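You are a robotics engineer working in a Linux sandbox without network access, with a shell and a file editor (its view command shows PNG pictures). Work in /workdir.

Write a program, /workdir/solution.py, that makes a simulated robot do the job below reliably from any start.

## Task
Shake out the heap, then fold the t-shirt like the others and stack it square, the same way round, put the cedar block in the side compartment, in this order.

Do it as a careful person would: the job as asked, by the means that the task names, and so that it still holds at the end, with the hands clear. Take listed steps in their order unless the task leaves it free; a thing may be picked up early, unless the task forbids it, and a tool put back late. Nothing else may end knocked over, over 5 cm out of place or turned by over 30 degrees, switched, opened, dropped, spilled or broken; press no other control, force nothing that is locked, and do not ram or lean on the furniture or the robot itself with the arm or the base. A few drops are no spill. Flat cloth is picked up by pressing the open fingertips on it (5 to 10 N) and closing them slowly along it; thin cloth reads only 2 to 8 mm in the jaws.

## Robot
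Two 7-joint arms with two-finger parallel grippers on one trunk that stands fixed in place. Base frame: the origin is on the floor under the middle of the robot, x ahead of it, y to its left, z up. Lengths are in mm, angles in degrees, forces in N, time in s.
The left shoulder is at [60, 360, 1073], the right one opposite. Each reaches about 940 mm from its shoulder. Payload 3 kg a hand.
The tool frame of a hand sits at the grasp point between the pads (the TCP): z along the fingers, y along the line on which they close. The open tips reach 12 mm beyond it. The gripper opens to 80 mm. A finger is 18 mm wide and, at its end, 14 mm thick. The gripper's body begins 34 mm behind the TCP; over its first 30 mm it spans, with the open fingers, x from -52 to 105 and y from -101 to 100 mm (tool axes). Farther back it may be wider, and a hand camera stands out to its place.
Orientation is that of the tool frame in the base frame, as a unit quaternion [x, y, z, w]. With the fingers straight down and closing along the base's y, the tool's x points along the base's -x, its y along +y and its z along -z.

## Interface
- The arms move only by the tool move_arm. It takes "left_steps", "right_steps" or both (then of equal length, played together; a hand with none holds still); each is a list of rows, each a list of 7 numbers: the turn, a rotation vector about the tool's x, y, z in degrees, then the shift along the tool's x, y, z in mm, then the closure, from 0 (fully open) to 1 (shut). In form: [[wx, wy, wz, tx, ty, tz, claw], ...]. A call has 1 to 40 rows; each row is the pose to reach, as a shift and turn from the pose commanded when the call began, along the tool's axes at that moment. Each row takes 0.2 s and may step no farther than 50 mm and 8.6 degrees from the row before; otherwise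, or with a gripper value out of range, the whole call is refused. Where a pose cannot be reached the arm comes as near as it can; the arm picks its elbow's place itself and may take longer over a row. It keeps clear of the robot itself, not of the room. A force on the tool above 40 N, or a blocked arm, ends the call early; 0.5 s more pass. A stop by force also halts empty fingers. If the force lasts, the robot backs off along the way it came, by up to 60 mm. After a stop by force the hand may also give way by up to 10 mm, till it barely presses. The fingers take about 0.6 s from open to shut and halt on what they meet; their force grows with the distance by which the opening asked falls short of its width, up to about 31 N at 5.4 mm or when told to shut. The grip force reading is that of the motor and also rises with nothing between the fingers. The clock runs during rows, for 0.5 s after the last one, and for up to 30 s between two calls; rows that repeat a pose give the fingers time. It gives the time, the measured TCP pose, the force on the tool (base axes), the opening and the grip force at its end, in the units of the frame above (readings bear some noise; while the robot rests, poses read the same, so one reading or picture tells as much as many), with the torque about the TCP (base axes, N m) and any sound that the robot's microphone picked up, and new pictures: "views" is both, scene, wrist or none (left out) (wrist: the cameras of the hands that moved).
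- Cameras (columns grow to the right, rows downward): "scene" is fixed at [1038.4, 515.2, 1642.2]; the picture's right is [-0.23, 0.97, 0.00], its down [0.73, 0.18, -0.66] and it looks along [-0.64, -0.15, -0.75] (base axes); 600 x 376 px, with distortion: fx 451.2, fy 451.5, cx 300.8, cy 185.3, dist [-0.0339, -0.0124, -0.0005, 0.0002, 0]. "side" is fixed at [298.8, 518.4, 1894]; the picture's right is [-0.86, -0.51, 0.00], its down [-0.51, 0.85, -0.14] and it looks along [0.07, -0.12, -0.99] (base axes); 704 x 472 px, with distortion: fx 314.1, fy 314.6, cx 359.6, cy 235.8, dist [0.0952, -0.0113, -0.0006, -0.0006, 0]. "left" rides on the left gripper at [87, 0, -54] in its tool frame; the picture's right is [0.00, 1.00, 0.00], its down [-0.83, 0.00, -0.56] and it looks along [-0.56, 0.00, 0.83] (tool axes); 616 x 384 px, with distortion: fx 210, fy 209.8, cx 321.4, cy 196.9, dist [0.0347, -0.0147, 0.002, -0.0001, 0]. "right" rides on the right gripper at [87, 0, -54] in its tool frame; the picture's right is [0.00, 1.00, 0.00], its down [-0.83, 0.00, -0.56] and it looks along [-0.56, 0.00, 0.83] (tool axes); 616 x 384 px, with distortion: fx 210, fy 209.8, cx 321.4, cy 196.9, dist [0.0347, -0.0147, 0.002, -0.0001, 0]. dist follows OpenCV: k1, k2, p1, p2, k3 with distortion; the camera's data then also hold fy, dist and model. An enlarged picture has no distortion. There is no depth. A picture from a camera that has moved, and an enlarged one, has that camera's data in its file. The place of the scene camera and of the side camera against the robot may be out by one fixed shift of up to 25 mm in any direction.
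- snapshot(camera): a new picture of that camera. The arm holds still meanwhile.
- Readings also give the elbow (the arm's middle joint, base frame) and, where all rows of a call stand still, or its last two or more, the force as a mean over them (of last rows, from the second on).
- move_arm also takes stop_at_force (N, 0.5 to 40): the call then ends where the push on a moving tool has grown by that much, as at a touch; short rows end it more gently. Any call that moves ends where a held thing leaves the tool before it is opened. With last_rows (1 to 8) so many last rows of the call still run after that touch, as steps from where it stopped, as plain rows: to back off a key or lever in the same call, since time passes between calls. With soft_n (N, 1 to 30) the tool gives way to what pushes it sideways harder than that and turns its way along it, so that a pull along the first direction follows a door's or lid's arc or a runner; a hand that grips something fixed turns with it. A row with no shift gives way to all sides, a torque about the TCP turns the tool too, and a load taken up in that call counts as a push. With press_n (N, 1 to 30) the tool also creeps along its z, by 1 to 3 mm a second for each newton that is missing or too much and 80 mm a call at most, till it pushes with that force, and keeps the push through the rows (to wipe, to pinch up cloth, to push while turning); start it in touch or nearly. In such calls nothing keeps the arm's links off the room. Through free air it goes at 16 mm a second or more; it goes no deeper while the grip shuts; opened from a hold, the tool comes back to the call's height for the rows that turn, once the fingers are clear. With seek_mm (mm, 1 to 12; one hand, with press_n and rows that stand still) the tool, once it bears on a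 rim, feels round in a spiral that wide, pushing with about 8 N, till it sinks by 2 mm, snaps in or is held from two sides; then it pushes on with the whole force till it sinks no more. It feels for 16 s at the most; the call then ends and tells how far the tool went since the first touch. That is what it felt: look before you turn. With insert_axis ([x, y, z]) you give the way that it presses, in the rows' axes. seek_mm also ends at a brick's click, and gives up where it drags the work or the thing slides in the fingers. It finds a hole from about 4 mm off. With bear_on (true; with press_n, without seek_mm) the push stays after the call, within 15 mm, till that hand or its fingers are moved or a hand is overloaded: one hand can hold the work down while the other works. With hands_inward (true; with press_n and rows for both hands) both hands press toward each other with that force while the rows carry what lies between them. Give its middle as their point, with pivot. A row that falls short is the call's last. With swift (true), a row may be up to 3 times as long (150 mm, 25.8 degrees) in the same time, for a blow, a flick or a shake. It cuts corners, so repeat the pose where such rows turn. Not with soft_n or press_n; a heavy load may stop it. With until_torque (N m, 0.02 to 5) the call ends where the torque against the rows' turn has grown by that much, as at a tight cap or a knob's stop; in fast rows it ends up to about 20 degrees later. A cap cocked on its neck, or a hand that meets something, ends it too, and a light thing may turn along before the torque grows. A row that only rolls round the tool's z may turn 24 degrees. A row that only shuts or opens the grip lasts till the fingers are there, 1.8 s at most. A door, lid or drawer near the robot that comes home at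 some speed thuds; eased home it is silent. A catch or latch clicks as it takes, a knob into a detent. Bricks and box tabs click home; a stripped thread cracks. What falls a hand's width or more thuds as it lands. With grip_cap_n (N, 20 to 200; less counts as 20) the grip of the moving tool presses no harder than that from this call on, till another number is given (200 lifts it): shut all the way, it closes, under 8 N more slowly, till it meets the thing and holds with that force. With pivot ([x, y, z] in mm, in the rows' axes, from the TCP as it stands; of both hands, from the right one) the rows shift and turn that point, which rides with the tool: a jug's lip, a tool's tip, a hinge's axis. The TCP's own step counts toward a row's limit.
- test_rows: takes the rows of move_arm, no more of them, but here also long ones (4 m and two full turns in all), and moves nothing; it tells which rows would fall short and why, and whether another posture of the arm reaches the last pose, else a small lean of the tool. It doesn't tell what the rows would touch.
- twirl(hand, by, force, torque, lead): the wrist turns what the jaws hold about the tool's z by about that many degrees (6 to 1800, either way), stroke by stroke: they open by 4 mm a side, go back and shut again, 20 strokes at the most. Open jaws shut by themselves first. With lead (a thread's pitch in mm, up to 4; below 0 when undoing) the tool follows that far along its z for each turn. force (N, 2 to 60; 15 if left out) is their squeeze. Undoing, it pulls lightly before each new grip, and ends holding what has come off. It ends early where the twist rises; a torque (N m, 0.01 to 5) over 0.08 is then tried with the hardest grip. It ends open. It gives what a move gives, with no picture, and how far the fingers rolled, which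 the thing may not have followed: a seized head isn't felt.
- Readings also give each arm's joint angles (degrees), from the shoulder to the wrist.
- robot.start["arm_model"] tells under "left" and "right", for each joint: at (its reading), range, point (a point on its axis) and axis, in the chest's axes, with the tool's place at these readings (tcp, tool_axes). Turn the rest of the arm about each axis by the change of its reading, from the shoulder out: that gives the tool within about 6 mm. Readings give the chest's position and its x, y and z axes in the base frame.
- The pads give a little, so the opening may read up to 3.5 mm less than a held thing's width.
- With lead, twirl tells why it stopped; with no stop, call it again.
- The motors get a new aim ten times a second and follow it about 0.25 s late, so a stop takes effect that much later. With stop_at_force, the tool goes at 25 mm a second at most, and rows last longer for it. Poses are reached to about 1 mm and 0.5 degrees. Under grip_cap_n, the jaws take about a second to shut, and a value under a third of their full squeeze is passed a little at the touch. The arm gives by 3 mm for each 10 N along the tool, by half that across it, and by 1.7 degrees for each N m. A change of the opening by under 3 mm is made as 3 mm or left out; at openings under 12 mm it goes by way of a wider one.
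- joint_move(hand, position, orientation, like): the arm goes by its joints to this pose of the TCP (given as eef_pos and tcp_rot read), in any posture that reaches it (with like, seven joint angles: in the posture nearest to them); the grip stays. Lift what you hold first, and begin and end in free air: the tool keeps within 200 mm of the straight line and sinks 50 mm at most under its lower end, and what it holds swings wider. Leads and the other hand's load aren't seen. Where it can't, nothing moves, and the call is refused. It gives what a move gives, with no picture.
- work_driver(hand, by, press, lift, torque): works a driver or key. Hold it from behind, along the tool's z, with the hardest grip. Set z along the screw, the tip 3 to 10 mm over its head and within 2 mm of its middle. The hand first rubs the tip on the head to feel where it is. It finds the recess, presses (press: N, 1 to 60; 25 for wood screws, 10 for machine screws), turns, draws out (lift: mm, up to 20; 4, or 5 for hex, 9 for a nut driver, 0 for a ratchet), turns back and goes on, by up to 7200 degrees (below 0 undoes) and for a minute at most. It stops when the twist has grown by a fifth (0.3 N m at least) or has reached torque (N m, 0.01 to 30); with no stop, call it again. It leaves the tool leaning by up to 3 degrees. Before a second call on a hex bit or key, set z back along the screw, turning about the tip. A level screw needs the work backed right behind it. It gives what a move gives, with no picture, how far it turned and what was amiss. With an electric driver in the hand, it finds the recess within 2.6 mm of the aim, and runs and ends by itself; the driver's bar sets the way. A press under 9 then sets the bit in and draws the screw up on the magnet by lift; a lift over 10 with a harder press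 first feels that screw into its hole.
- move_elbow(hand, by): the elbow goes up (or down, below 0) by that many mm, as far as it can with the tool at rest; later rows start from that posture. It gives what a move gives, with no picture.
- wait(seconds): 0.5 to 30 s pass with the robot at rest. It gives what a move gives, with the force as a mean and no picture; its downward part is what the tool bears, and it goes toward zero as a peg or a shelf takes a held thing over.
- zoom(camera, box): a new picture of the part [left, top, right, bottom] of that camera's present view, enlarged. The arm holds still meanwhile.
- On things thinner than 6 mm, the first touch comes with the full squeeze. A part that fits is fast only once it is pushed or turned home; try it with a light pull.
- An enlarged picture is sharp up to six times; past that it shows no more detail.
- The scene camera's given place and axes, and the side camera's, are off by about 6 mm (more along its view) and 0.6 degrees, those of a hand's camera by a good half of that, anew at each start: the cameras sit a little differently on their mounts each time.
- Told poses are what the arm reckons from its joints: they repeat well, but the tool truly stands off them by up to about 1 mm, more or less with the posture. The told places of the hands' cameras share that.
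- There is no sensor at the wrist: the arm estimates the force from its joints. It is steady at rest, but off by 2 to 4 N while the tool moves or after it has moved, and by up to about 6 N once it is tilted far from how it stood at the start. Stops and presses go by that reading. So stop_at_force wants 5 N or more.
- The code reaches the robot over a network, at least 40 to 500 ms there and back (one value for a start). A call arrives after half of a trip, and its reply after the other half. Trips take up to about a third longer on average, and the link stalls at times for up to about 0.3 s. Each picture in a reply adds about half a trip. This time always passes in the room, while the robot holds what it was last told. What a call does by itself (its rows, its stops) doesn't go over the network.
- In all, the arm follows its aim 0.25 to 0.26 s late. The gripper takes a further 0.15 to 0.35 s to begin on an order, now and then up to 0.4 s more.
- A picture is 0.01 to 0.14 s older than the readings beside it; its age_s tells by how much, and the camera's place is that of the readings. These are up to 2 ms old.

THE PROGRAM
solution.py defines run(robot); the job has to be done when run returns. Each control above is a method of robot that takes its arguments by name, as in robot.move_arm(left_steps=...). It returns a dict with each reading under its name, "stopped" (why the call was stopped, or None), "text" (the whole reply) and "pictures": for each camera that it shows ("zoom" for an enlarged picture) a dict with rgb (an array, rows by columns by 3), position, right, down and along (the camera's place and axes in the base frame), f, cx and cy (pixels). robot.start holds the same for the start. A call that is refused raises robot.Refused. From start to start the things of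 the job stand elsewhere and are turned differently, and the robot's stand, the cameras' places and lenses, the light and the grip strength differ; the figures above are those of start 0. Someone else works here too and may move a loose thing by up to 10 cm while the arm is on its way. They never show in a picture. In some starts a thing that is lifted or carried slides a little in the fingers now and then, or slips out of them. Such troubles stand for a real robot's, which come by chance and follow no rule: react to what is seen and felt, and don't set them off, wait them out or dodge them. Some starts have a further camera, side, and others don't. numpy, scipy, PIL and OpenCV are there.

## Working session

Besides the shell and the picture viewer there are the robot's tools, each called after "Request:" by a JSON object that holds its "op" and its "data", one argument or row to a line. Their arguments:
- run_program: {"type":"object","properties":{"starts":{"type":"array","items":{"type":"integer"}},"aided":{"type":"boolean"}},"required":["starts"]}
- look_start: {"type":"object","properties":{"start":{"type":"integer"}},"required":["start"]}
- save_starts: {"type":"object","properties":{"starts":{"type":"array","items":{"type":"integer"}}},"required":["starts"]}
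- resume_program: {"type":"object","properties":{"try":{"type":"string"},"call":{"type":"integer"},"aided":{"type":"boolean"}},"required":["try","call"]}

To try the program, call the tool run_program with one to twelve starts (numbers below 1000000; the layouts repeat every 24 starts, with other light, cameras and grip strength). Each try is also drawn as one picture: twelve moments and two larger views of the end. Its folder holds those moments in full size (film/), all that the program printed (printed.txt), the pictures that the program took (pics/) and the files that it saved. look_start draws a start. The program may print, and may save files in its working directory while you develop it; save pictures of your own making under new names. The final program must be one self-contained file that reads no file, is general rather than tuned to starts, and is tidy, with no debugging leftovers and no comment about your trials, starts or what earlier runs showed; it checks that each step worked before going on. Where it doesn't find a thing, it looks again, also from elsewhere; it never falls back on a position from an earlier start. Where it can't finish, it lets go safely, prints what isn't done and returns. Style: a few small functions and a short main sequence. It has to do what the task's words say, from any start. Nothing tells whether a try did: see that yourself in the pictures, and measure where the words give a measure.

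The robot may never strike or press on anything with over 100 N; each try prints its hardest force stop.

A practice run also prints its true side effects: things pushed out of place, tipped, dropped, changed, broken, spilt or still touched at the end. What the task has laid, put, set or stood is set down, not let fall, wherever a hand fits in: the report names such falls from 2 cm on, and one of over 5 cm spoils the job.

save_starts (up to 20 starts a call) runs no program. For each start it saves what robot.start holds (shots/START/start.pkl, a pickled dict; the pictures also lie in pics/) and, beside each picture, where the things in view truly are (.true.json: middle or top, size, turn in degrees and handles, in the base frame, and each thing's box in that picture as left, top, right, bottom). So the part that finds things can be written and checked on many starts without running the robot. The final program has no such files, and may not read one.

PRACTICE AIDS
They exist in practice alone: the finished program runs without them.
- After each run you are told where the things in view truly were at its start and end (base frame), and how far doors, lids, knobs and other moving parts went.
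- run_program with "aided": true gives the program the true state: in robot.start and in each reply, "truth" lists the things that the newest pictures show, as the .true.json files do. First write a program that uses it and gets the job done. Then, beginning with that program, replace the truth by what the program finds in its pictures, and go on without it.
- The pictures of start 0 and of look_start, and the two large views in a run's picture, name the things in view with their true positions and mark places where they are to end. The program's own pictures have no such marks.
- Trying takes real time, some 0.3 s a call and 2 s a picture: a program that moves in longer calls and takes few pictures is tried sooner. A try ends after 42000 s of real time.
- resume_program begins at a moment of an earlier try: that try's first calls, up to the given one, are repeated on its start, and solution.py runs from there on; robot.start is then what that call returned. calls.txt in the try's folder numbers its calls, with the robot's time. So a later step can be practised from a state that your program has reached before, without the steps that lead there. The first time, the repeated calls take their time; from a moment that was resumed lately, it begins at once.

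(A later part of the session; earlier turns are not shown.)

View /workdir/tmp/a.png

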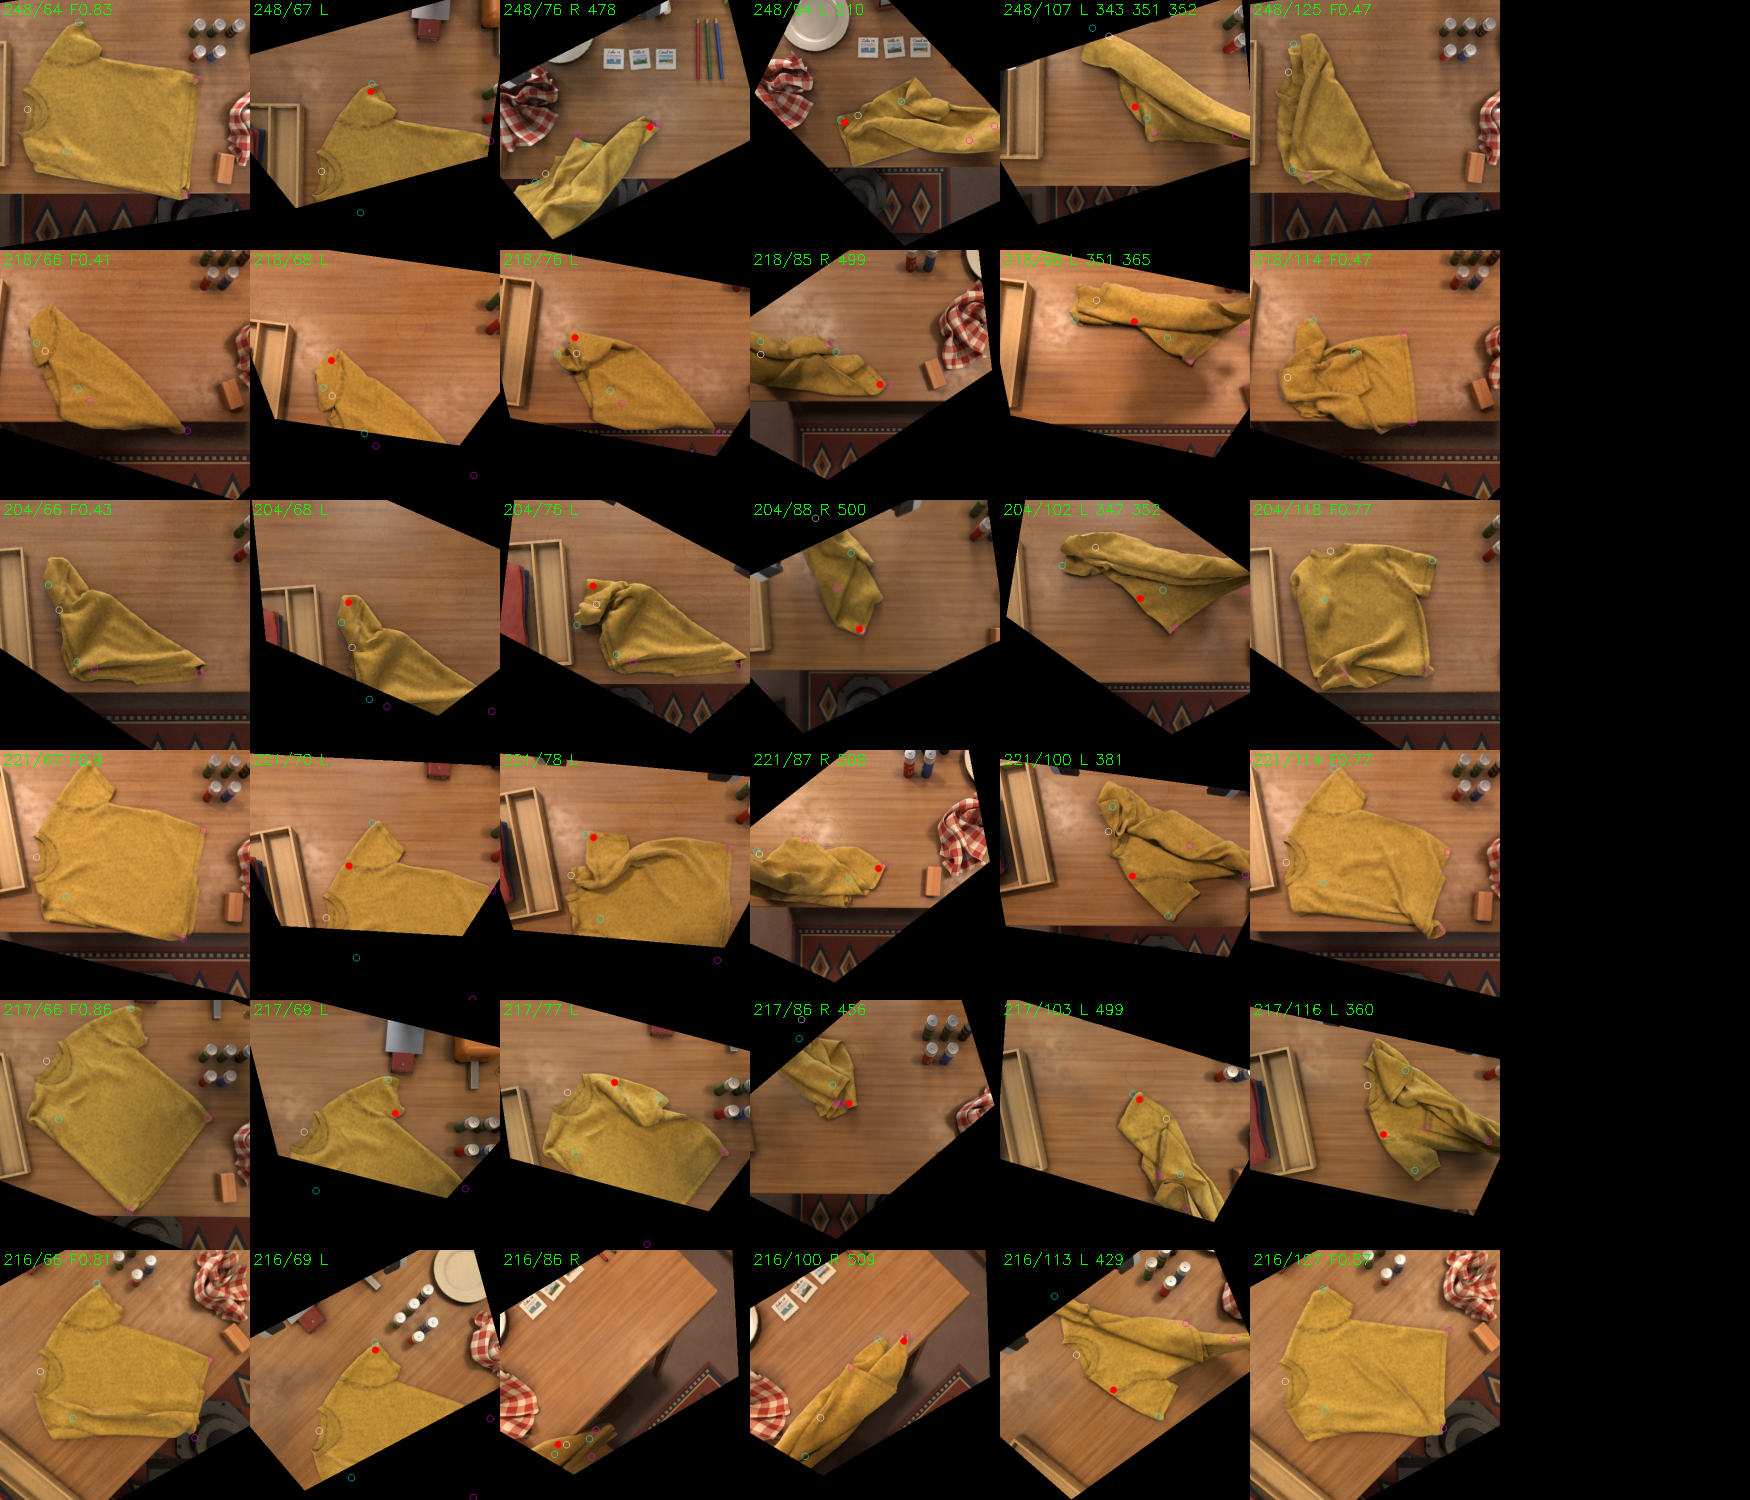

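```bash
cd /workdir; wc -l dev/core.py dev/see.py dev/job.py; cat dev/job.py
```

```text
  326 dev/core.py
  232 dev/see.py
  767 dev/job.py
 1325 total


# ---------------------------------------------------------------- the table

class Bench:
    """What is known of the table and the things on it, and the arms that work there.

    `sleeve` is the site of the shirt's far sleeve or shoulder, heading out of the cloth, or None while it is unknown.
    `twist` is a hand's yaw against the way it drags the tip that it last took, so that the opposite tip trails freely.
    """

    def __init__(self, arms, nearer):
        self.arms, self.sleeve, self.twist = arms, None, 0
        self.rest = {h: viewing(h, above((640 - nearer, (400 - nearer) * SIDE[h]), 0), 480, 0) for h in HANDS}
        self.lookouts = {"left": pose(self.rest["left"][:3], 85, 5 * way(85)),
                         "right": viewing("right", above((680, 0), 0), 480, 0)}
        self.look_round()
        self.map_table()
        pile = self.patch("red")
        hand = nearest_hand(pile)
        self.rest[hand] = viewing(hand, above(pile, 0), 440)
        self.photograph(self.rest)
        self.map_table()
        pile = self.patch("red")
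        picture = arms.photo(hand, above(pile, TRAY_HEIGHT), 260)
        self.home = self.tray = find_tray(picture, pile, range(0, 360, 3))
        pile = find_pile(picture, self.tray)
        self.pile_spot = (*spot_of(self.tray, pile), wrap(pile[2] - self.tray[2]))
        self.shirt, self.block = self.patch("yellow"), self.likeliest_block()
        self.map_room()
        note("bench", self.home, pile, self.shirt, self.block)

    def photograph(self, poses):
        self.arms.move({h: [q] for h, q in poses.items()}, step=100)
        self.pictures += [self.arms.photo(h) for h in poses]
        self.plans = [Plan(picture, above((500, 100), 0), (700, 1200), 4) for picture in self.pictures]

    def look_round(self):
        """Take new pictures of the whole table from several places."""
        self.pictures = []
        for hand in reversed(HANDS):
            self.withdraw(hand)
        for poses in (self.rest, self.lookouts):
            self.photograph(poses)

    def map_table(self):
        """Work out where the table top lies and where it is bare."""
        self.plan = self.plans[0]
        self.near = np.minimum(*(radius(h, self.plan.xy) for h in HANDS)) < 950
        self.views = np.sum([plan.seen for plan in self.plans], 0)
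        votes = np.sum([bare_wood(plan) for plan in self.plans], 0)
        bare = votes > 0
        heap = max((largest(plan.yellow & self.near, 6) for plan in self.plans), key=np.sum)
        labels, _ = ndimage.label(bare)
        overlap = np.bincount(labels[bare & convex_hull(largest(bare) | heap)], minlength=labels.max() + 1)
        self.bare = bare & ((overlap > 0.2 * np.bincount(labels.ravel())) | (overlap > 1000))[labels]
        agreed = ndimage.binary_opening(self.bare & (votes > self.views / 2), iterations=2)
        self.inland = distance_inside(convex_hull(agreed), self.plan.cell) + 4

    def patch(self, colour):
        """The middle of the largest patch of a colour on the table within reach."""
        patches = [largest(getattr(plan, colour) & self.near & (self.inland > -100), 6) for plan in self.plans]
        patches = [self.plan.xy[p].mean(0) for p in patches if p.sum() > max(0.6 * max(map(np.sum, patches)), 900)]
        if not patches:
            raise Failure(f"no {colour} shirt is to be seen")
        return np.median(patches, 0)

    def likeliest_block(self):
        finds = []
        for picture in self.pictures:
            plan = Plan(picture, above((600, 100), BLOCK[2]), (400, 800), 3.5)
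            allowed = (self.depth(plan.xy) > 10) & (norm(plan.xy - picture["position"][:2]) < 550)
            finds.append(find_block(plan, allowed & (outside(self.tray, *TRAY_AREA, plan.xy) > 12), range(0, 180, 10)))
        note("blocks", *[(round(float(s), 2), site) for s, site in finds])
        support = [score + sum(max(s, 0) for s, other in finds if norm(other[:2] - site[:2]) < 25)
                   for score, site in finds]
        return finds[np.argmax(support)][1]

    def map_room(self):
        """Work out how far each place is from the things that stay; the heap and the tray do not count."""
        xy = self.plan.xy
        heap = np.sum([plan.yellow for plan in self.plans], 0) >= np.maximum(self.views, 1) / 2
        heap = ndimage.binary_dilation(largest(heap & (norm(xy - self.shirt) < 250)), iterations=6)
        taken = (self.inland > 12) & ~self.bare & ~heap & (outside(self.home, *TRAY_AREA, xy) > 30)
        taken = ndimage.binary_opening(taken) | (outside(self.block, (-35, 35), (-17, 17), xy) < 4)
        self.clear = distance_inside(~taken, self.plan.cell)

    def depth(self, points):
        """How far points lie inside the table's edge."""
        return self.plan.value(self.inland, points)

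    def room(self, points, tray=True):
        """How far points lie from other things; an overlap counts fourfold."""
        room = self.plan.value(self.clear, points)
        for site in (self.home, self.tray) if tray else ():
            room = np.minimum(room, outside(site, *TRAY_AREA, points))
        return np.minimum(room, 4 * room)

    def leeway(self, hand, points):
        """How far points lie from the other hand's arm at its rest."""
        arm = np.linspace(SHOULDER[OTHER[hand]][:2], self.rest[OTHER[hand]][:2], 7)
        return norm(points[..., None, :] - arm).min(-1)

    def level(self, point):
        """The height of the cloth at a point: on the table or on the pile."""
        return 8 + PILE_HEIGHT * (outside(self.tray, *TRAY_AREA, point[None, :2])[0] < -15)

    def hindrance(self, hand, points, level):
        """By how much points are too far off, too near the table's edge or too near other things to be gripped."""
        room = self.room(points, tray=level < TRAY_HEIGHT)
        return np.maximum((radius(hand, points) - 812, 25 - self.depth(points), 45 - room), 0).max(0)

    def check_clear(self, point, level):
        if self.room(point[None], tray=False)[0] < -20 and level < TRAY_HEIGHT:
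            raise Failure("something else stands where the shirt seems to be")

    def pile(self, tray):
        return site_at(tray, *self.pile_spot)

    def withdraw(self, hand):
        if not self.arms.holds(hand) and norm(self.arms[hand][:3] - self.rest[hand][:3]) > 20:
            self.arms.go(hand, self.rest[hand])

    def look(self, point, size, height, hand=None):
        """An enlarged picture of a circle round a point, from above."""
        hand = hand or min(HANDS, key=lambda h: norm(self.rest[h][:2] - point[:2]))
        self.withdraw(OTHER[hand])
        with suppress(Failure):
            self.arms.go(hand, viewing(hand, above(point, height), max(300, 1.7 * size)))
        return self.arms.photo(hand, above(point, height), size)


def nearest_hand(point):
    return min(HANDS, key=lambda h: radius(h, point))


def study_table(arms):
    for nearer in (0, 60):
        with suppress(Failure):
            return Bench(arms, nearer)
    return Bench(arms, 120)


# ---------------------------------------------------------------- choosing where to work

def best_sites(margins, count=1):
    """The sites that keep all of margins(*sites) widest."""
    random = np.random.default_rng(0)
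    sites = random.uniform([250, -800, -180], [950, 900, 180], (4000 * count ** 2, count, 3))
    for spread in 0.8 ** np.arange(16):
        narrowest = np.array([m.reshape(len(sites), -1).min(1) for m in margins(*sites.swapaxes(0, 1))])
        order = np.argsort(np.logaddexp.reduce(-narrowest / 12, 0))[:80]
        best, margin = sites[order[0]], narrowest[:, order[0]]
        scatter = random.normal(size=(960, count, 3)) * spread * [60, 60, 20]
        sites = np.vstack([sites[order], np.repeat(sites[order], 12, 0) + scatter])
    note("site", best.ravel(), np.round(margin).astype(int))
    return best


def reach(hand, points, limit, least=380):
    """How far points lie within a hand's reach, and not too near either shoulder."""
    return np.min([limit - radius(hand, points), radius(hand, points) - least, radius(OTHER[hand], points) - 235], 0)


def apart(left, right):
    """How far each of two hands at these points keeps to its own side of the other's arm."""
    margins = []
    for hand, own, other in (("left", left, right), ("right", right, left)):
        out, offset = unit(own - SHOULDER[hand][:2]), other - own
        margins.append(SIDE[hand] * (offset[..., 0] * out[..., 1] - offset[..., 1] * out[..., 0])
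                       + np.maximum((offset * out).sum(-1), 0))
    return np.minimum(*margins)


def plan_trail(bench, holder, run, held_up):
    """Where one hand can draw the shirt out, for the other to take its tip, or for the right one once it is let go."""
    taker = OTHER[holder] if held_up else "right"

    def margins(site):
        tip, end = places(site, [(10, 0), (50, 0)] if held_up else [(50, 0), (140, 0)]), place(site, run)
        lane = places(site, grid((-45, run) if held_up else (0, run + 50), (-70, 70)))
        yield from (reach(holder, site[..., :2], 900), reach(holder, end, 900 if held_up else 910))
        yield from (reach(taker, tip, 810), bench.room(lane), bench.depth(tip) - 50)
        yield bench.depth(end) + 60 if held_up else 2 * (bench.depth(places(site, [(120, 0), (run, 0)])) - 90)
        yield bench.leeway(holder, places(site, [(0, 0), (150, 0)])) - 220
        if held_up:
            yield apart(**{taker: tip[..., 0, :], holder: end}) - 120
        elif holder == "right":
            yield 55 - 70 * way(site[..., 2])[..., 1]
    return best_sites(margins)[0]


def plan_run_up(bench, hand, site):
    """Where a hand can begin to drag the shirt toward a site: as far off and as straight behind it as there is room."""
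    def worth(turn, length):
        entry = site_at(site, 0, turn=turn)
        start, lane = place(entry, -length), places(entry, grid((-length, 0), (-50, 50)))
        room = min(bench.room(lane, tray=False).min(), bench.depth(start[None])[0] - 20,
                   reach(hand, start, 900, 280), bench.leeway(hand, start) - 215, 0)
        return room + (length - abs(turn)) / 10
    turn, length = max(product(range(-60, 61, 20), (0, 50, 100, 150)), key=lambda option: worth(*option))
    note("run-up", turn, length, round(worth(turn, length)))
    return place(site_at(site, 0, turn=turn), -length)


def plan_spread(bench, side, gap, run, cloth, pinches):
    """Where both hands can lay the shirt down along a site, the left one on the given side of it."""
    def margins(site):
        tracks = {h: places(site, [(0, side * SIDE[h] * gap / 2), (run, side * SIDE[h] * gap / 2)]) for h in HANDS}
        yield from (reach(h, tracks[h], np.array([915, 900 if run < 300 else 865])) for h in HANDS)
        yield apart(*tracks.values()) - 120
        yield from (bench.room(places(site, cloth)), bench.depth(places(site, cloth)) + 60)
        for hand, spot in pinches.items():
            yield from (reach(hand, place(site, *spot), 810), bench.depth(place(site, *spot)) - 45)
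    return best_sites(margins)[0]


def tray_margins(bench, tray, strip):
    """The margins of a site for the tray: a free way there, firm support, and the pile within reach of both hands."""
    points = places(tray, grid(*TRAY_AREA))
    for share in (0, 0.25, 0.5, 0.75):
        on_its_way = points + share * (places(bench.home, grid(*TRAY_AREA)) - points)
        yield np.minimum(bench.room(on_its_way, tray=False), 2 * outside(strip, *STRIP_AREA, on_its_way))
    yield 2 * outside(tray, *TRAY_AREA, places(strip, grid(*STRIP_AREA)))
    yield from (3 * (bench.depth(tray[..., :2]) - 68), 3 * (70 - abs(wrap(tray[..., 2] - bench.home[2]))))
    yield reach(nearest_hand(bench.home), place(tray, TRAY_WALL), 780, 255)
    laying = {h: places(bench.pile(tray), [(ahead, SIDE[h] * LIFT_GAP / 2) for ahead in LAYING]) for h in HANDS}
    yield from (reach(h, laying[h], np.array([925, 900]), 315) for h in HANDS)
    yield apart(*laying.values()) - 30


def plan_strip(bench):
    """Where to fold the strip, so that the tray can come near enough to take it."""
    def margins(strip, tray):
        points = places(strip, grid(*STRIP_AREA))
        yield from (bench.room(points), (bench.depth(points) + 110) / 2.5)
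        yield 2 * (bench.depth(places(strip, [(-20, -70), (-20, 70), (200, -55), (200, 55)])) - 25)
        folding = {h: places(strip, [(16 + 195 * SIDE[h], aside) for aside in (85, -110)]) for h in HANDS}
        lifting = {h: place(strip, 0, 103 * SIDE[h]) for h in HANDS}
        for h in HANDS:
            yield from (reach(h, folding[h], np.array([870, 922]), 330), 1.5 * reach(h, lifting[h], 795))
        yield from (apart(*folding.values()) - 90, apart(*lifting.values()) - 80)
        yield from tray_margins(bench, tray, strip)
    return best_sites(margins, 2)[0]


# ---------------------------------------------------------------- handling cloth

def pinch(arms, poses, thickness=1.5, elbow_out=0):
    """Press the open fingertips on cloth and close them along it; again, wider, if they catch under a thickness."""
    for hand, q in poses.items():
        arms.go(hand, shifted(q, -130 * rotation(q)[:, 2]), elbow_out)
    for push, least in ((8, thickness), (10, 0.6)):
        arms.move({h: [q] for h, q in poses.items()}, step=35)
        if any(arms[h][2] > q[2] + 7 for h, q in poses.items()):
            raise Failure("a finger came down on something hard")
        shares = [0, *np.linspace(0, 1, round(11 - 10 * min(q[6] for q in poses.values()))), 1]
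        if arms.play({h: [shifted(arms[h], (*way(q[3]) * 0.6 * (row % 2), 0), np.interp(share, (0, 1), (q[6], SHUT)))
                          for row, share in enumerate(shares)] for h, q in poses.items()}, press_n=push):
            arms.grip(poses, SHUT)
        poses = {h: shifted(q, claw=max(q[6] - 0.12, OPEN)) for h, q in poses.items() if not arms.holds(h, least)}
        if not poses:
            return
        arms.grip(poses, float(min(q[6] for q in poses.values())))
    raise Failure("the fingers caught no cloth")


def check_hold(arms, hands):
    if not all(arms.holds(h) for h in hands):
        raise Failure("the shirt slipped from the fingers")


def shake(arms, hands):
    arms.move({h: [shifted(arms[h], (0, 0, -90 * low)) for low in (1, 1, 0, 0) * 2] for h in hands}, step=100)
    check_hold(arms, hands)


def held_line(arms):
    """The middle between the hands, the heading from the right one to the left one, and their distance."""
    left, right = arms["left"][:3], arms["right"][:3]
    return (left + right)[:2] / 2, heading(left - right), norm(left - right)


def carry(arms, stops, across, gap, floor=0, tilt=0, **options):
    """Move both hands through (middle, height) stops, a gap apart along the heading `across`."""
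    here, now, _ = held_line(arms)
    turn = wrap(across - now)
    height = (arms["left"][2] + arms["right"][2]) / 2 - TABLE
< truncated lines 294-476 >
...de_tray(bench, best_sites(lambda tray: tray_margins(bench, tray, fold))[0])
    return find_pile(picture, bench.tray)


# ---------------------------------------------------------------- the shirt

def take_sleeve(bench, site):
    """Take the sleeve at a site with the left hand. If that reaches only its shoulder, it draws it nearer first."""
    arms = bench.arms
    take_edge(bench, "left", site)
    if radius("left", arms["left"]) > 790 and bench.level(site) < TRAY_HEIGHT:
        nearer = -125 * unit(way(site[2]) + way(azimuth("left", site)))
        arms.move({"left": [shifted(arms["left"], (*nearer * share, 45)) for share in (0.3, 1)]}, step=30)
        arms.let_go(["left"])
        take_edge(bench, "left", site + (*nearer, 0))


def stretch_diagonal(bench, site):
    """Pull the shirt taut over a site, between a hem corner in the right hand and the far sleeve in the left one.

    The hand that holds one of the two trails the shirt, and the other takes the trailing tip. If the shirt comes out
    short, only that new hold is kept for the next try.
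    """
    arms, middle, across = bench.arms, place(site, 100), site[2] + 90
    holder = "right" if arms.holds("right") else "left"
    lane = trail(bench, holder, 475, [(60, 460), (330, 210)], held_up=True)
    take_edge(bench, OTHER[holder], site_at(lane, 50, turn=180))
    if hang_out(arms, middle, across, 430, SLEEVE_SPAN, 510) <= DIAGONAL:
        carry(arms, [(middle, 520)], across, 300)
        arms.grip([holder], OPEN)
        raise Failure("the hands did not get opposite corners")


def lay_flat(bench):
    """Shake the shirt out and lay it flat: held by a hem corner and the far sleeve, then by the near shoulder.

    Where no sleeve is known, the hem corner is found as the lowest tip of the shirt hanging by its middle.
    """
    arms, sleeve, bench.sleeve = bench.arms, bench.sleeve, None
    if not any(arms.holds(h) for h in HANDS):
        if sleeve is None:
            take_edge(bench, "right", put_down(bench, *grab_heap(bench)))
        else:
            take_sleeve(bench, sleeve)
    site = plan_spread(bench, 1, 480, 200, grid((10, 120), (-110, 90)) + grid((120, 210), (-230, 220)),
                       {"left": (40, 20)})
    stretch_diagonal(bench, site)
    lay_down(arms, site, 325, 125)
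    arms.let_go(["left"])
    take_edge(bench, "left", site_at(site, 80, 20, 180), lane=8, from_neck=100)
    site = plan_spread(bench, -1, 385, 323, grid((25, 325), (-205, 200)) + grid((-15, 25), (-190, -50)),
                       {"left": (260, -190), "right": (265, 165)})
    hang_out(arms, place(site, 160), site[2] - 90, 470, 365, 430)
    lay_down(arms, site, 345, 22)
    arms.let_go(HANDS)
    bench.shirt, bench.sleeve = place(site, 170), site_at(site, 80, -110, 200)


def inspect_flat(bench):
    """Check that the shirt lies flat, front up. Returns the ends of the line along which its near side is to fold."""
    picture = bench.look(bench.shirt, 300, 6, "left")
    cloth = Cloth(picture, above(bench.shirt, 6), 400)
    fit, site = find_flat_shirt(picture, above(bench.shirt, 6))
    note("flat", round(fit, 2), site)
    if fit < 0.77:
        raise Failure("the shirt does not lie flat")
    bench.sleeve = site_at(site, 110, -170, -65)
    neck = cloth.neck(place(site, 205))
    neck[2] = site[2] + wrap(neck[2] - site[2]) / 2
    if front_band(bench.arms.photo("left", above(place(neck, -30), 6), 110), neck) < 0.027:
        bench.sleeve = site_at(site, 130, 130, 55)
        raise Failure("the shirt lies on its front")
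    if abs(wrap(site[2] - 80)) > 52:
        raise Failure("the shirt lies the wrong way round")
    ahead, aside = spots_of(site, cloth.outline)
    far_corner = cloth.outline[np.argmax(-aside - 1.3 * ahead)]
    seam, hem = cloth.outline[spots_of(neck, cloth.outline)[1] > 0], cloth.outline[(ahead < -150) & (aside > 0)]
    if not len(hem) or norm(far_corner - place(site, -200, -145)) > 50:
        raise Failure("the hem does not lie flat")
    top = seam[np.argmin(abs(norm(seam - neck[:2]) - 9 - STRIP_WIDTH / 2))]
    too_near_the_edge = np.maximum(42 - bench.depth(hem), 0)
    bottom = hem[np.argmin(abs(norm(hem - far_corner) - 139 - STRIP_WIDTH / 2) + 3 * too_near_the_edge)]
    note("neck", neck, far_corner, round(norm(bottom - far_corner)), spot_of(site, bottom), bench.depth(bottom[None]))
    return {"left": cloth.inside(top, 32), "right": cloth.inside(bottom, 32) + 30 * way(site[2])}


def fold_sides(bench, ends, strip):
    """Lift the flat shirt along a line beside the collar, and lay it down with both sides folded under."""
    arms, along = bench.arms, heading(ends["left"] - ends["right"])
    turn = wrap(strip[2] - along)
    poses = {h: gripping(h, above(ends[h], 24), along + 90, azimuth(h, ends[h]) - 45 * SIDE[h] - turn / 2)
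             for h in HANDS}
    pinch(arms, {**poses, "right": shifted(poses["right"], claw=BROAD)}, thickness=2.85)
    bench.sleeve = None
    length = hang_out(arms, place(strip, 16), strip[2], 440, 368, 405)
    stops = [(315 - 1.5 * STRIP_WIDTH, 345)] * 3
    stops += [(-20 - STRIP_WIDTH / 2, STRIP_WIDTH + 10), (STRIP_WIDTH / 2 - 5, 20)]
    carry(arms, [(place(strip, 16, aside), height) for aside, height in stops], strip[2], length - 15, step=30)
    arms.let_go(HANDS)
    bench.shirt, bench.sleeve = strip[:2], site_at(strip, 170, -55, -55)


def inspect_strip(bench, strip):
    """Check that the strip is even, with the collar in its middle. Returns the site of its last fold."""
    cloth = Cloth(bench.look(place(strip, 25), 250, 12), above(strip, 12), 330)
    site = oblong(cloth.points[spots_of(strip, cloth.points)[0] > -45], strip[2])
    neck = cloth.neck(place(site, spots_of(site, cloth.points)[0].max()))
    fold = site_at(np.array([*neck[:2], site[2]]), -FOLD_LINE)
    fold = site_at(fold, 0, cloth.edges(fold, [0]).mean())
    fold[2] += wrap(heading(neck[:2] - fold[:2]) - site[2]) / 2
    note("strip", fold, "neck", spot_of(fold, neck), round(wrap(neck[2] - fold[2])), np.round(cloth.edges(fold, range(-150, 200, 50)).T).astype(int).tolist())
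    edges, collar = cloth.edges(fold, range(0, 151, 50)), spot_of(fold, neck)[1]
    if abs(abs(edges) - STRIP_WIDTH / 2).max() > 18 or np.ptp(edges, axis=1).max() > 188 or abs(collar) > 18:
        raise Failure("the sides are not folded evenly")
    return fold


def fold_onto_pile(bench, fold, pile):
    """Lift the strip by its middle, all layers together, and lay it on the pile with the hem half underneath."""
    arms, top = bench.arms, PILE_HEIGHT + FOLD_LINE
    fold, across = site_at(fold, 0, turn=LIFT_SKEW), pile[2] + 90 + LIFT_SKEW
    poses = {h: gripping(h, above(place(fold, 0, SIDE[h] * LIFT_GAP / 2), 30), fold[2], fold[2] - 90 * SIDE[h],
                         twist=10, tilts=range(LIFT_TILT, 24, 3)) for h in HANDS}
    pinch(arms, {h: shifted(q, claw=WIDE) for h, q in poses.items()}, thickness=4, elbow_out=30)
    bench.sleeve = None
    here, now, gap = held_line(arms)
    first, last = (place(pile, ahead, -4) for ahead in LAYING)
    carry(arms, [(here, 100)], now, gap + 3, tilt=LIFT_TILT, step=25)
    carry(arms, [(here, top + 30)], now, gap + 3, tilt=LIFT_TILT, step=30)
    carry(arms, [(first, top + 25)] * 3, across, gap + 3, tilt=LIFT_TILT, step=30)
    carry(arms, [(first, top + 5)] * 2 + [(last, PILE_HEIGHT + 30)], across, gap + 3, TRAY_HEIGHT, LIFT_TILT, step=25)
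    arms.let_go(HANDS)
    bench.shirt = pile[:2]


def inspect_stack(bench, pile):
    """Check the folded shirt's size and edges against the pile's, and that its collar shows in the middle."""
    level = PILE_HEIGHT + 14
    cloth = Cloth(bench.look(pile, 190, level), above(pile, level), 260)
    low, high = np.percentile(spots_of(pile, cloth.points), (0, 100), 1)
    misfit = np.abs([high - low - FOLDED_SIZE, high - FOLDED_SIZE / 2, low + FOLDED_SIZE / 2]).max()
    bulge = abs(np.median(cloth.edges(pile, range(-90, 91, 15)), 0) - (low[1], high[1])).max()
    note("stack", low, high, high - low, "misfit", round(misfit), "bulge", round(bulge), np.round(cloth.edges(pile, range(-90, 91, 45)).T).astype(int).tolist())
    collar = spot_of(pile, cloth.neck(place(pile, FOLDED_SIZE[0] / 2)))[1]
    note("collar", round(collar))
    if misfit > 25 or bulge > 20 or abs(collar) > 25:
        raise Failure("the folded shirt does not sit square on the pile")


def tidy_up(bench, keep_hold=False):
    """Free the hands and put the tray back. One hand may keep its hold on the shirt for the next try."""
    arms, tray_out = bench.arms, not tray_is_at(bench, bench.home)
    holder = next((h for h in reversed(HANDS) if arms.holds(h) and arms[h][2] > TABLE + 90), None)
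    for hand in HANDS:
        if hand != holder and arms.claw[hand] != OPEN:
            arms.let_go([hand])
    if holder and (tray_out or not keep_hold):
        put_down(bench, holder)
    if tray_out:
        stacked = bench.level(bench.shirt) > PILE_HEIGHT
        slide_tray(bench, bench.home)
        if stacked:
            bench.shirt, bench.sleeve = bench.pile(bench.tray)[:2], site_at(bench.pile(bench.tray), 70, -55, -50)


def stack_shirt(bench):
    """Shake out, fold and stack the shirt, and begin again from how it lies whenever a check fails."""
    strip = plan_strip(bench)
    for tries_left in reversed(range(20)):
        try:
            tidy_up(bench, keep_hold=True)
            lay_flat(bench)
            fold_sides(bench, inspect_flat(bench), strip)
            fold = inspect_strip(bench, strip)
            pile = fetch_pile(bench, fold)
            fold_onto_pile(bench, fold, pile)
            return inspect_stack(bench, pile)
        except Failure as failure:
            note("AGAIN", failure, traceback.format_exc().splitlines()[-6:-1:2])
            if not tries_left or bench.arms.reply["time"] > PATIENCE_S:
                raise
            print(f"Beginning the shirt again: {failure}.")


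# ---------------------------------------------------------------- the block

def locate_block(bench, hand, height, yaw=None):
    """The block's site from one look at where it was."""
    near = above(bench.block, BLOCK[2])
    bench.arms.go(hand, viewing(hand, near, height, yaw))
    plan = Plan(bench.arms.photo(hand, near, 0.5 * height), near, 0.6 * height, 1.5)
    score, site = find_block(plan, bench.depth(plan.xy) > 0, range(0, 180, 3))
    note("block", round(score, 2), site)
    if score < 0.3:
        raise Failure("the block is not where it was")
    return site


def block_poses(hand, block, goal, floor):
    """Poses that take the block by its ends and set it down, leaning alike: away from the right of the goal site."""
    for tilt in (-18, 18):
        with suppress(Failure):
            yaw = goal[2] + 90 * np.sign(tilt)
            end = gripping(hand, above(goal, floor + 17), goal[2], yaw, 0, [tilt])
            start = gripping(hand, above(block, 19), block[2], end[3], 0, [tilt])
            if abs(wrap(end[3] - yaw)) < 1:
                return shifted(start, claw=OPEN), shifted(end, claw=SHUT)
    raise Failure("the block is out of reach")


def move_block(bench, hand, goal, floor):
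    """Carry the block to a site. Two looks from opposite sides cancel the camera's error."""
    arms = bench.arms
    yaw = block_poses(hand, bench.block, goal, floor)[0][3]
    opposite = min(yaw - 180, yaw + 180, key=lambda y: abs(feasible_yaw(hand, bench.block, y) - y))
    first, second = (locate_block(bench, hand, 210, y) for y in (opposite, yaw))
    if norm(first[:2] - second[:2]) > 20:
        raise Failure("the block has moved")
    bench.block = second + np.array([*(first - second)[:2], wrap(first[2] - second[2], 180)]) / 2
    start, end = block_poses(hand, bench.block, goal, floor)
    arms.move({hand: [shifted(start, (0, 0, 70)), shifted(start, (0, 0, 20))]})
    if arms.move({hand: [start]}, stop_at_force=7):
        raise Failure("a finger came down on the block")
    arms.grip([hand], SHUT)
    if abs(arms.opening(hand) - BLOCK[0]) > 5:
        raise Failure("the block is not between the fingers")
    arms.move({hand: [shifted(start, (0, 0, 42), SHUT), shifted(end, (0, 0, 44 - floor)), shifted(end, (0, 0, 28))]})
    arms.move({hand: [end]}, stop_at_force=6)
    if arms[hand][2] > end[2] + 9:
        raise Failure("the block met something on its way down")


def block_route(bench):
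    """The hand, goal and floor height for the block's next move: into the compartment, or else nearer to it."""
    ends = [site_at(bench.tray, COMPARTMENT + 3, aside, 90) for aside in (-60, 60)]
    goal = min(ends, key=lambda site: norm(site[:2]))
    for hand in sorted(HANDS, key=lambda h: radius(h, goal)):
        with suppress(Failure):
            block_poses(hand, bench.block, goal, TRAY_FLOOR)
            return hand, goal, TRAY_FLOOR
    goal = best_sites(lambda site: [bench.room(site[..., :2]) - 60, bench.depth(site[..., :2]) - 50,
                                    *(reach(h, site[..., :2], 760) for h in HANDS)])[0]
    hand = nearest_hand(bench.block)
    return hand, np.array([*goal[:2], azimuth(hand, goal) + 90]), 0


def stow_block(bench):
    """Move the block until a look shows it in the side compartment."""
    arms, play = bench.arms, 10
    for _ in range(14):
        hand, goal, floor = block_route(bench)
        bench.withdraw(OTHER[hand])
        before = bench.block
        try:
            bench.block = locate_block(bench, hand, 320)
        except Failure:
            bench.look_round()
            bench.block = bench.likeliest_block()
            continue
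        if (abs(spot_of(bench.tray, bench.block) - (COMPARTMENT, 0)) < (play, 115)).all():
            return
        if norm(bench.block[:2] - before[:2]) < 30:
            try:
                move_block(bench, hand, goal, floor)
                play = 18
            except Failure as failure:
                print(f"Beginning the block again: {failure}.")
                play = 10
            if arms.claw[hand] == SHUT:
                bench.block = np.array([*arms[hand][:2], arms[hand][3] + 90])
            arms.grip([hand], OPEN)
    raise Failure("it would not go in")


# ---------------------------------------------------------------- the job

def clear_hands(bench):
    bench.arms.grip(HANDS, OPEN)
    for hand in HANDS:
        bench.withdraw(hand)


def run(robot):
    try:
        bench = study_table(Arms(robot))
    except Exception as failure:
        print(f"Nothing is done: {failure}.")
        return
    for step, undone in ((stack_shirt, "The t-shirt is not folded and stacked neatly"),
                         (tidy_up, "The tray is not back in its place"),
                         (stow_block, "The cedar block is not in the side compartment"),
                         (clear_hands, "The hands are not clear")):
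        try:
            step(bench)
        except Exception as failure:
            note("END", traceback.format_exc()[-500:])
            print(f"{undone}: {failure}.")
```

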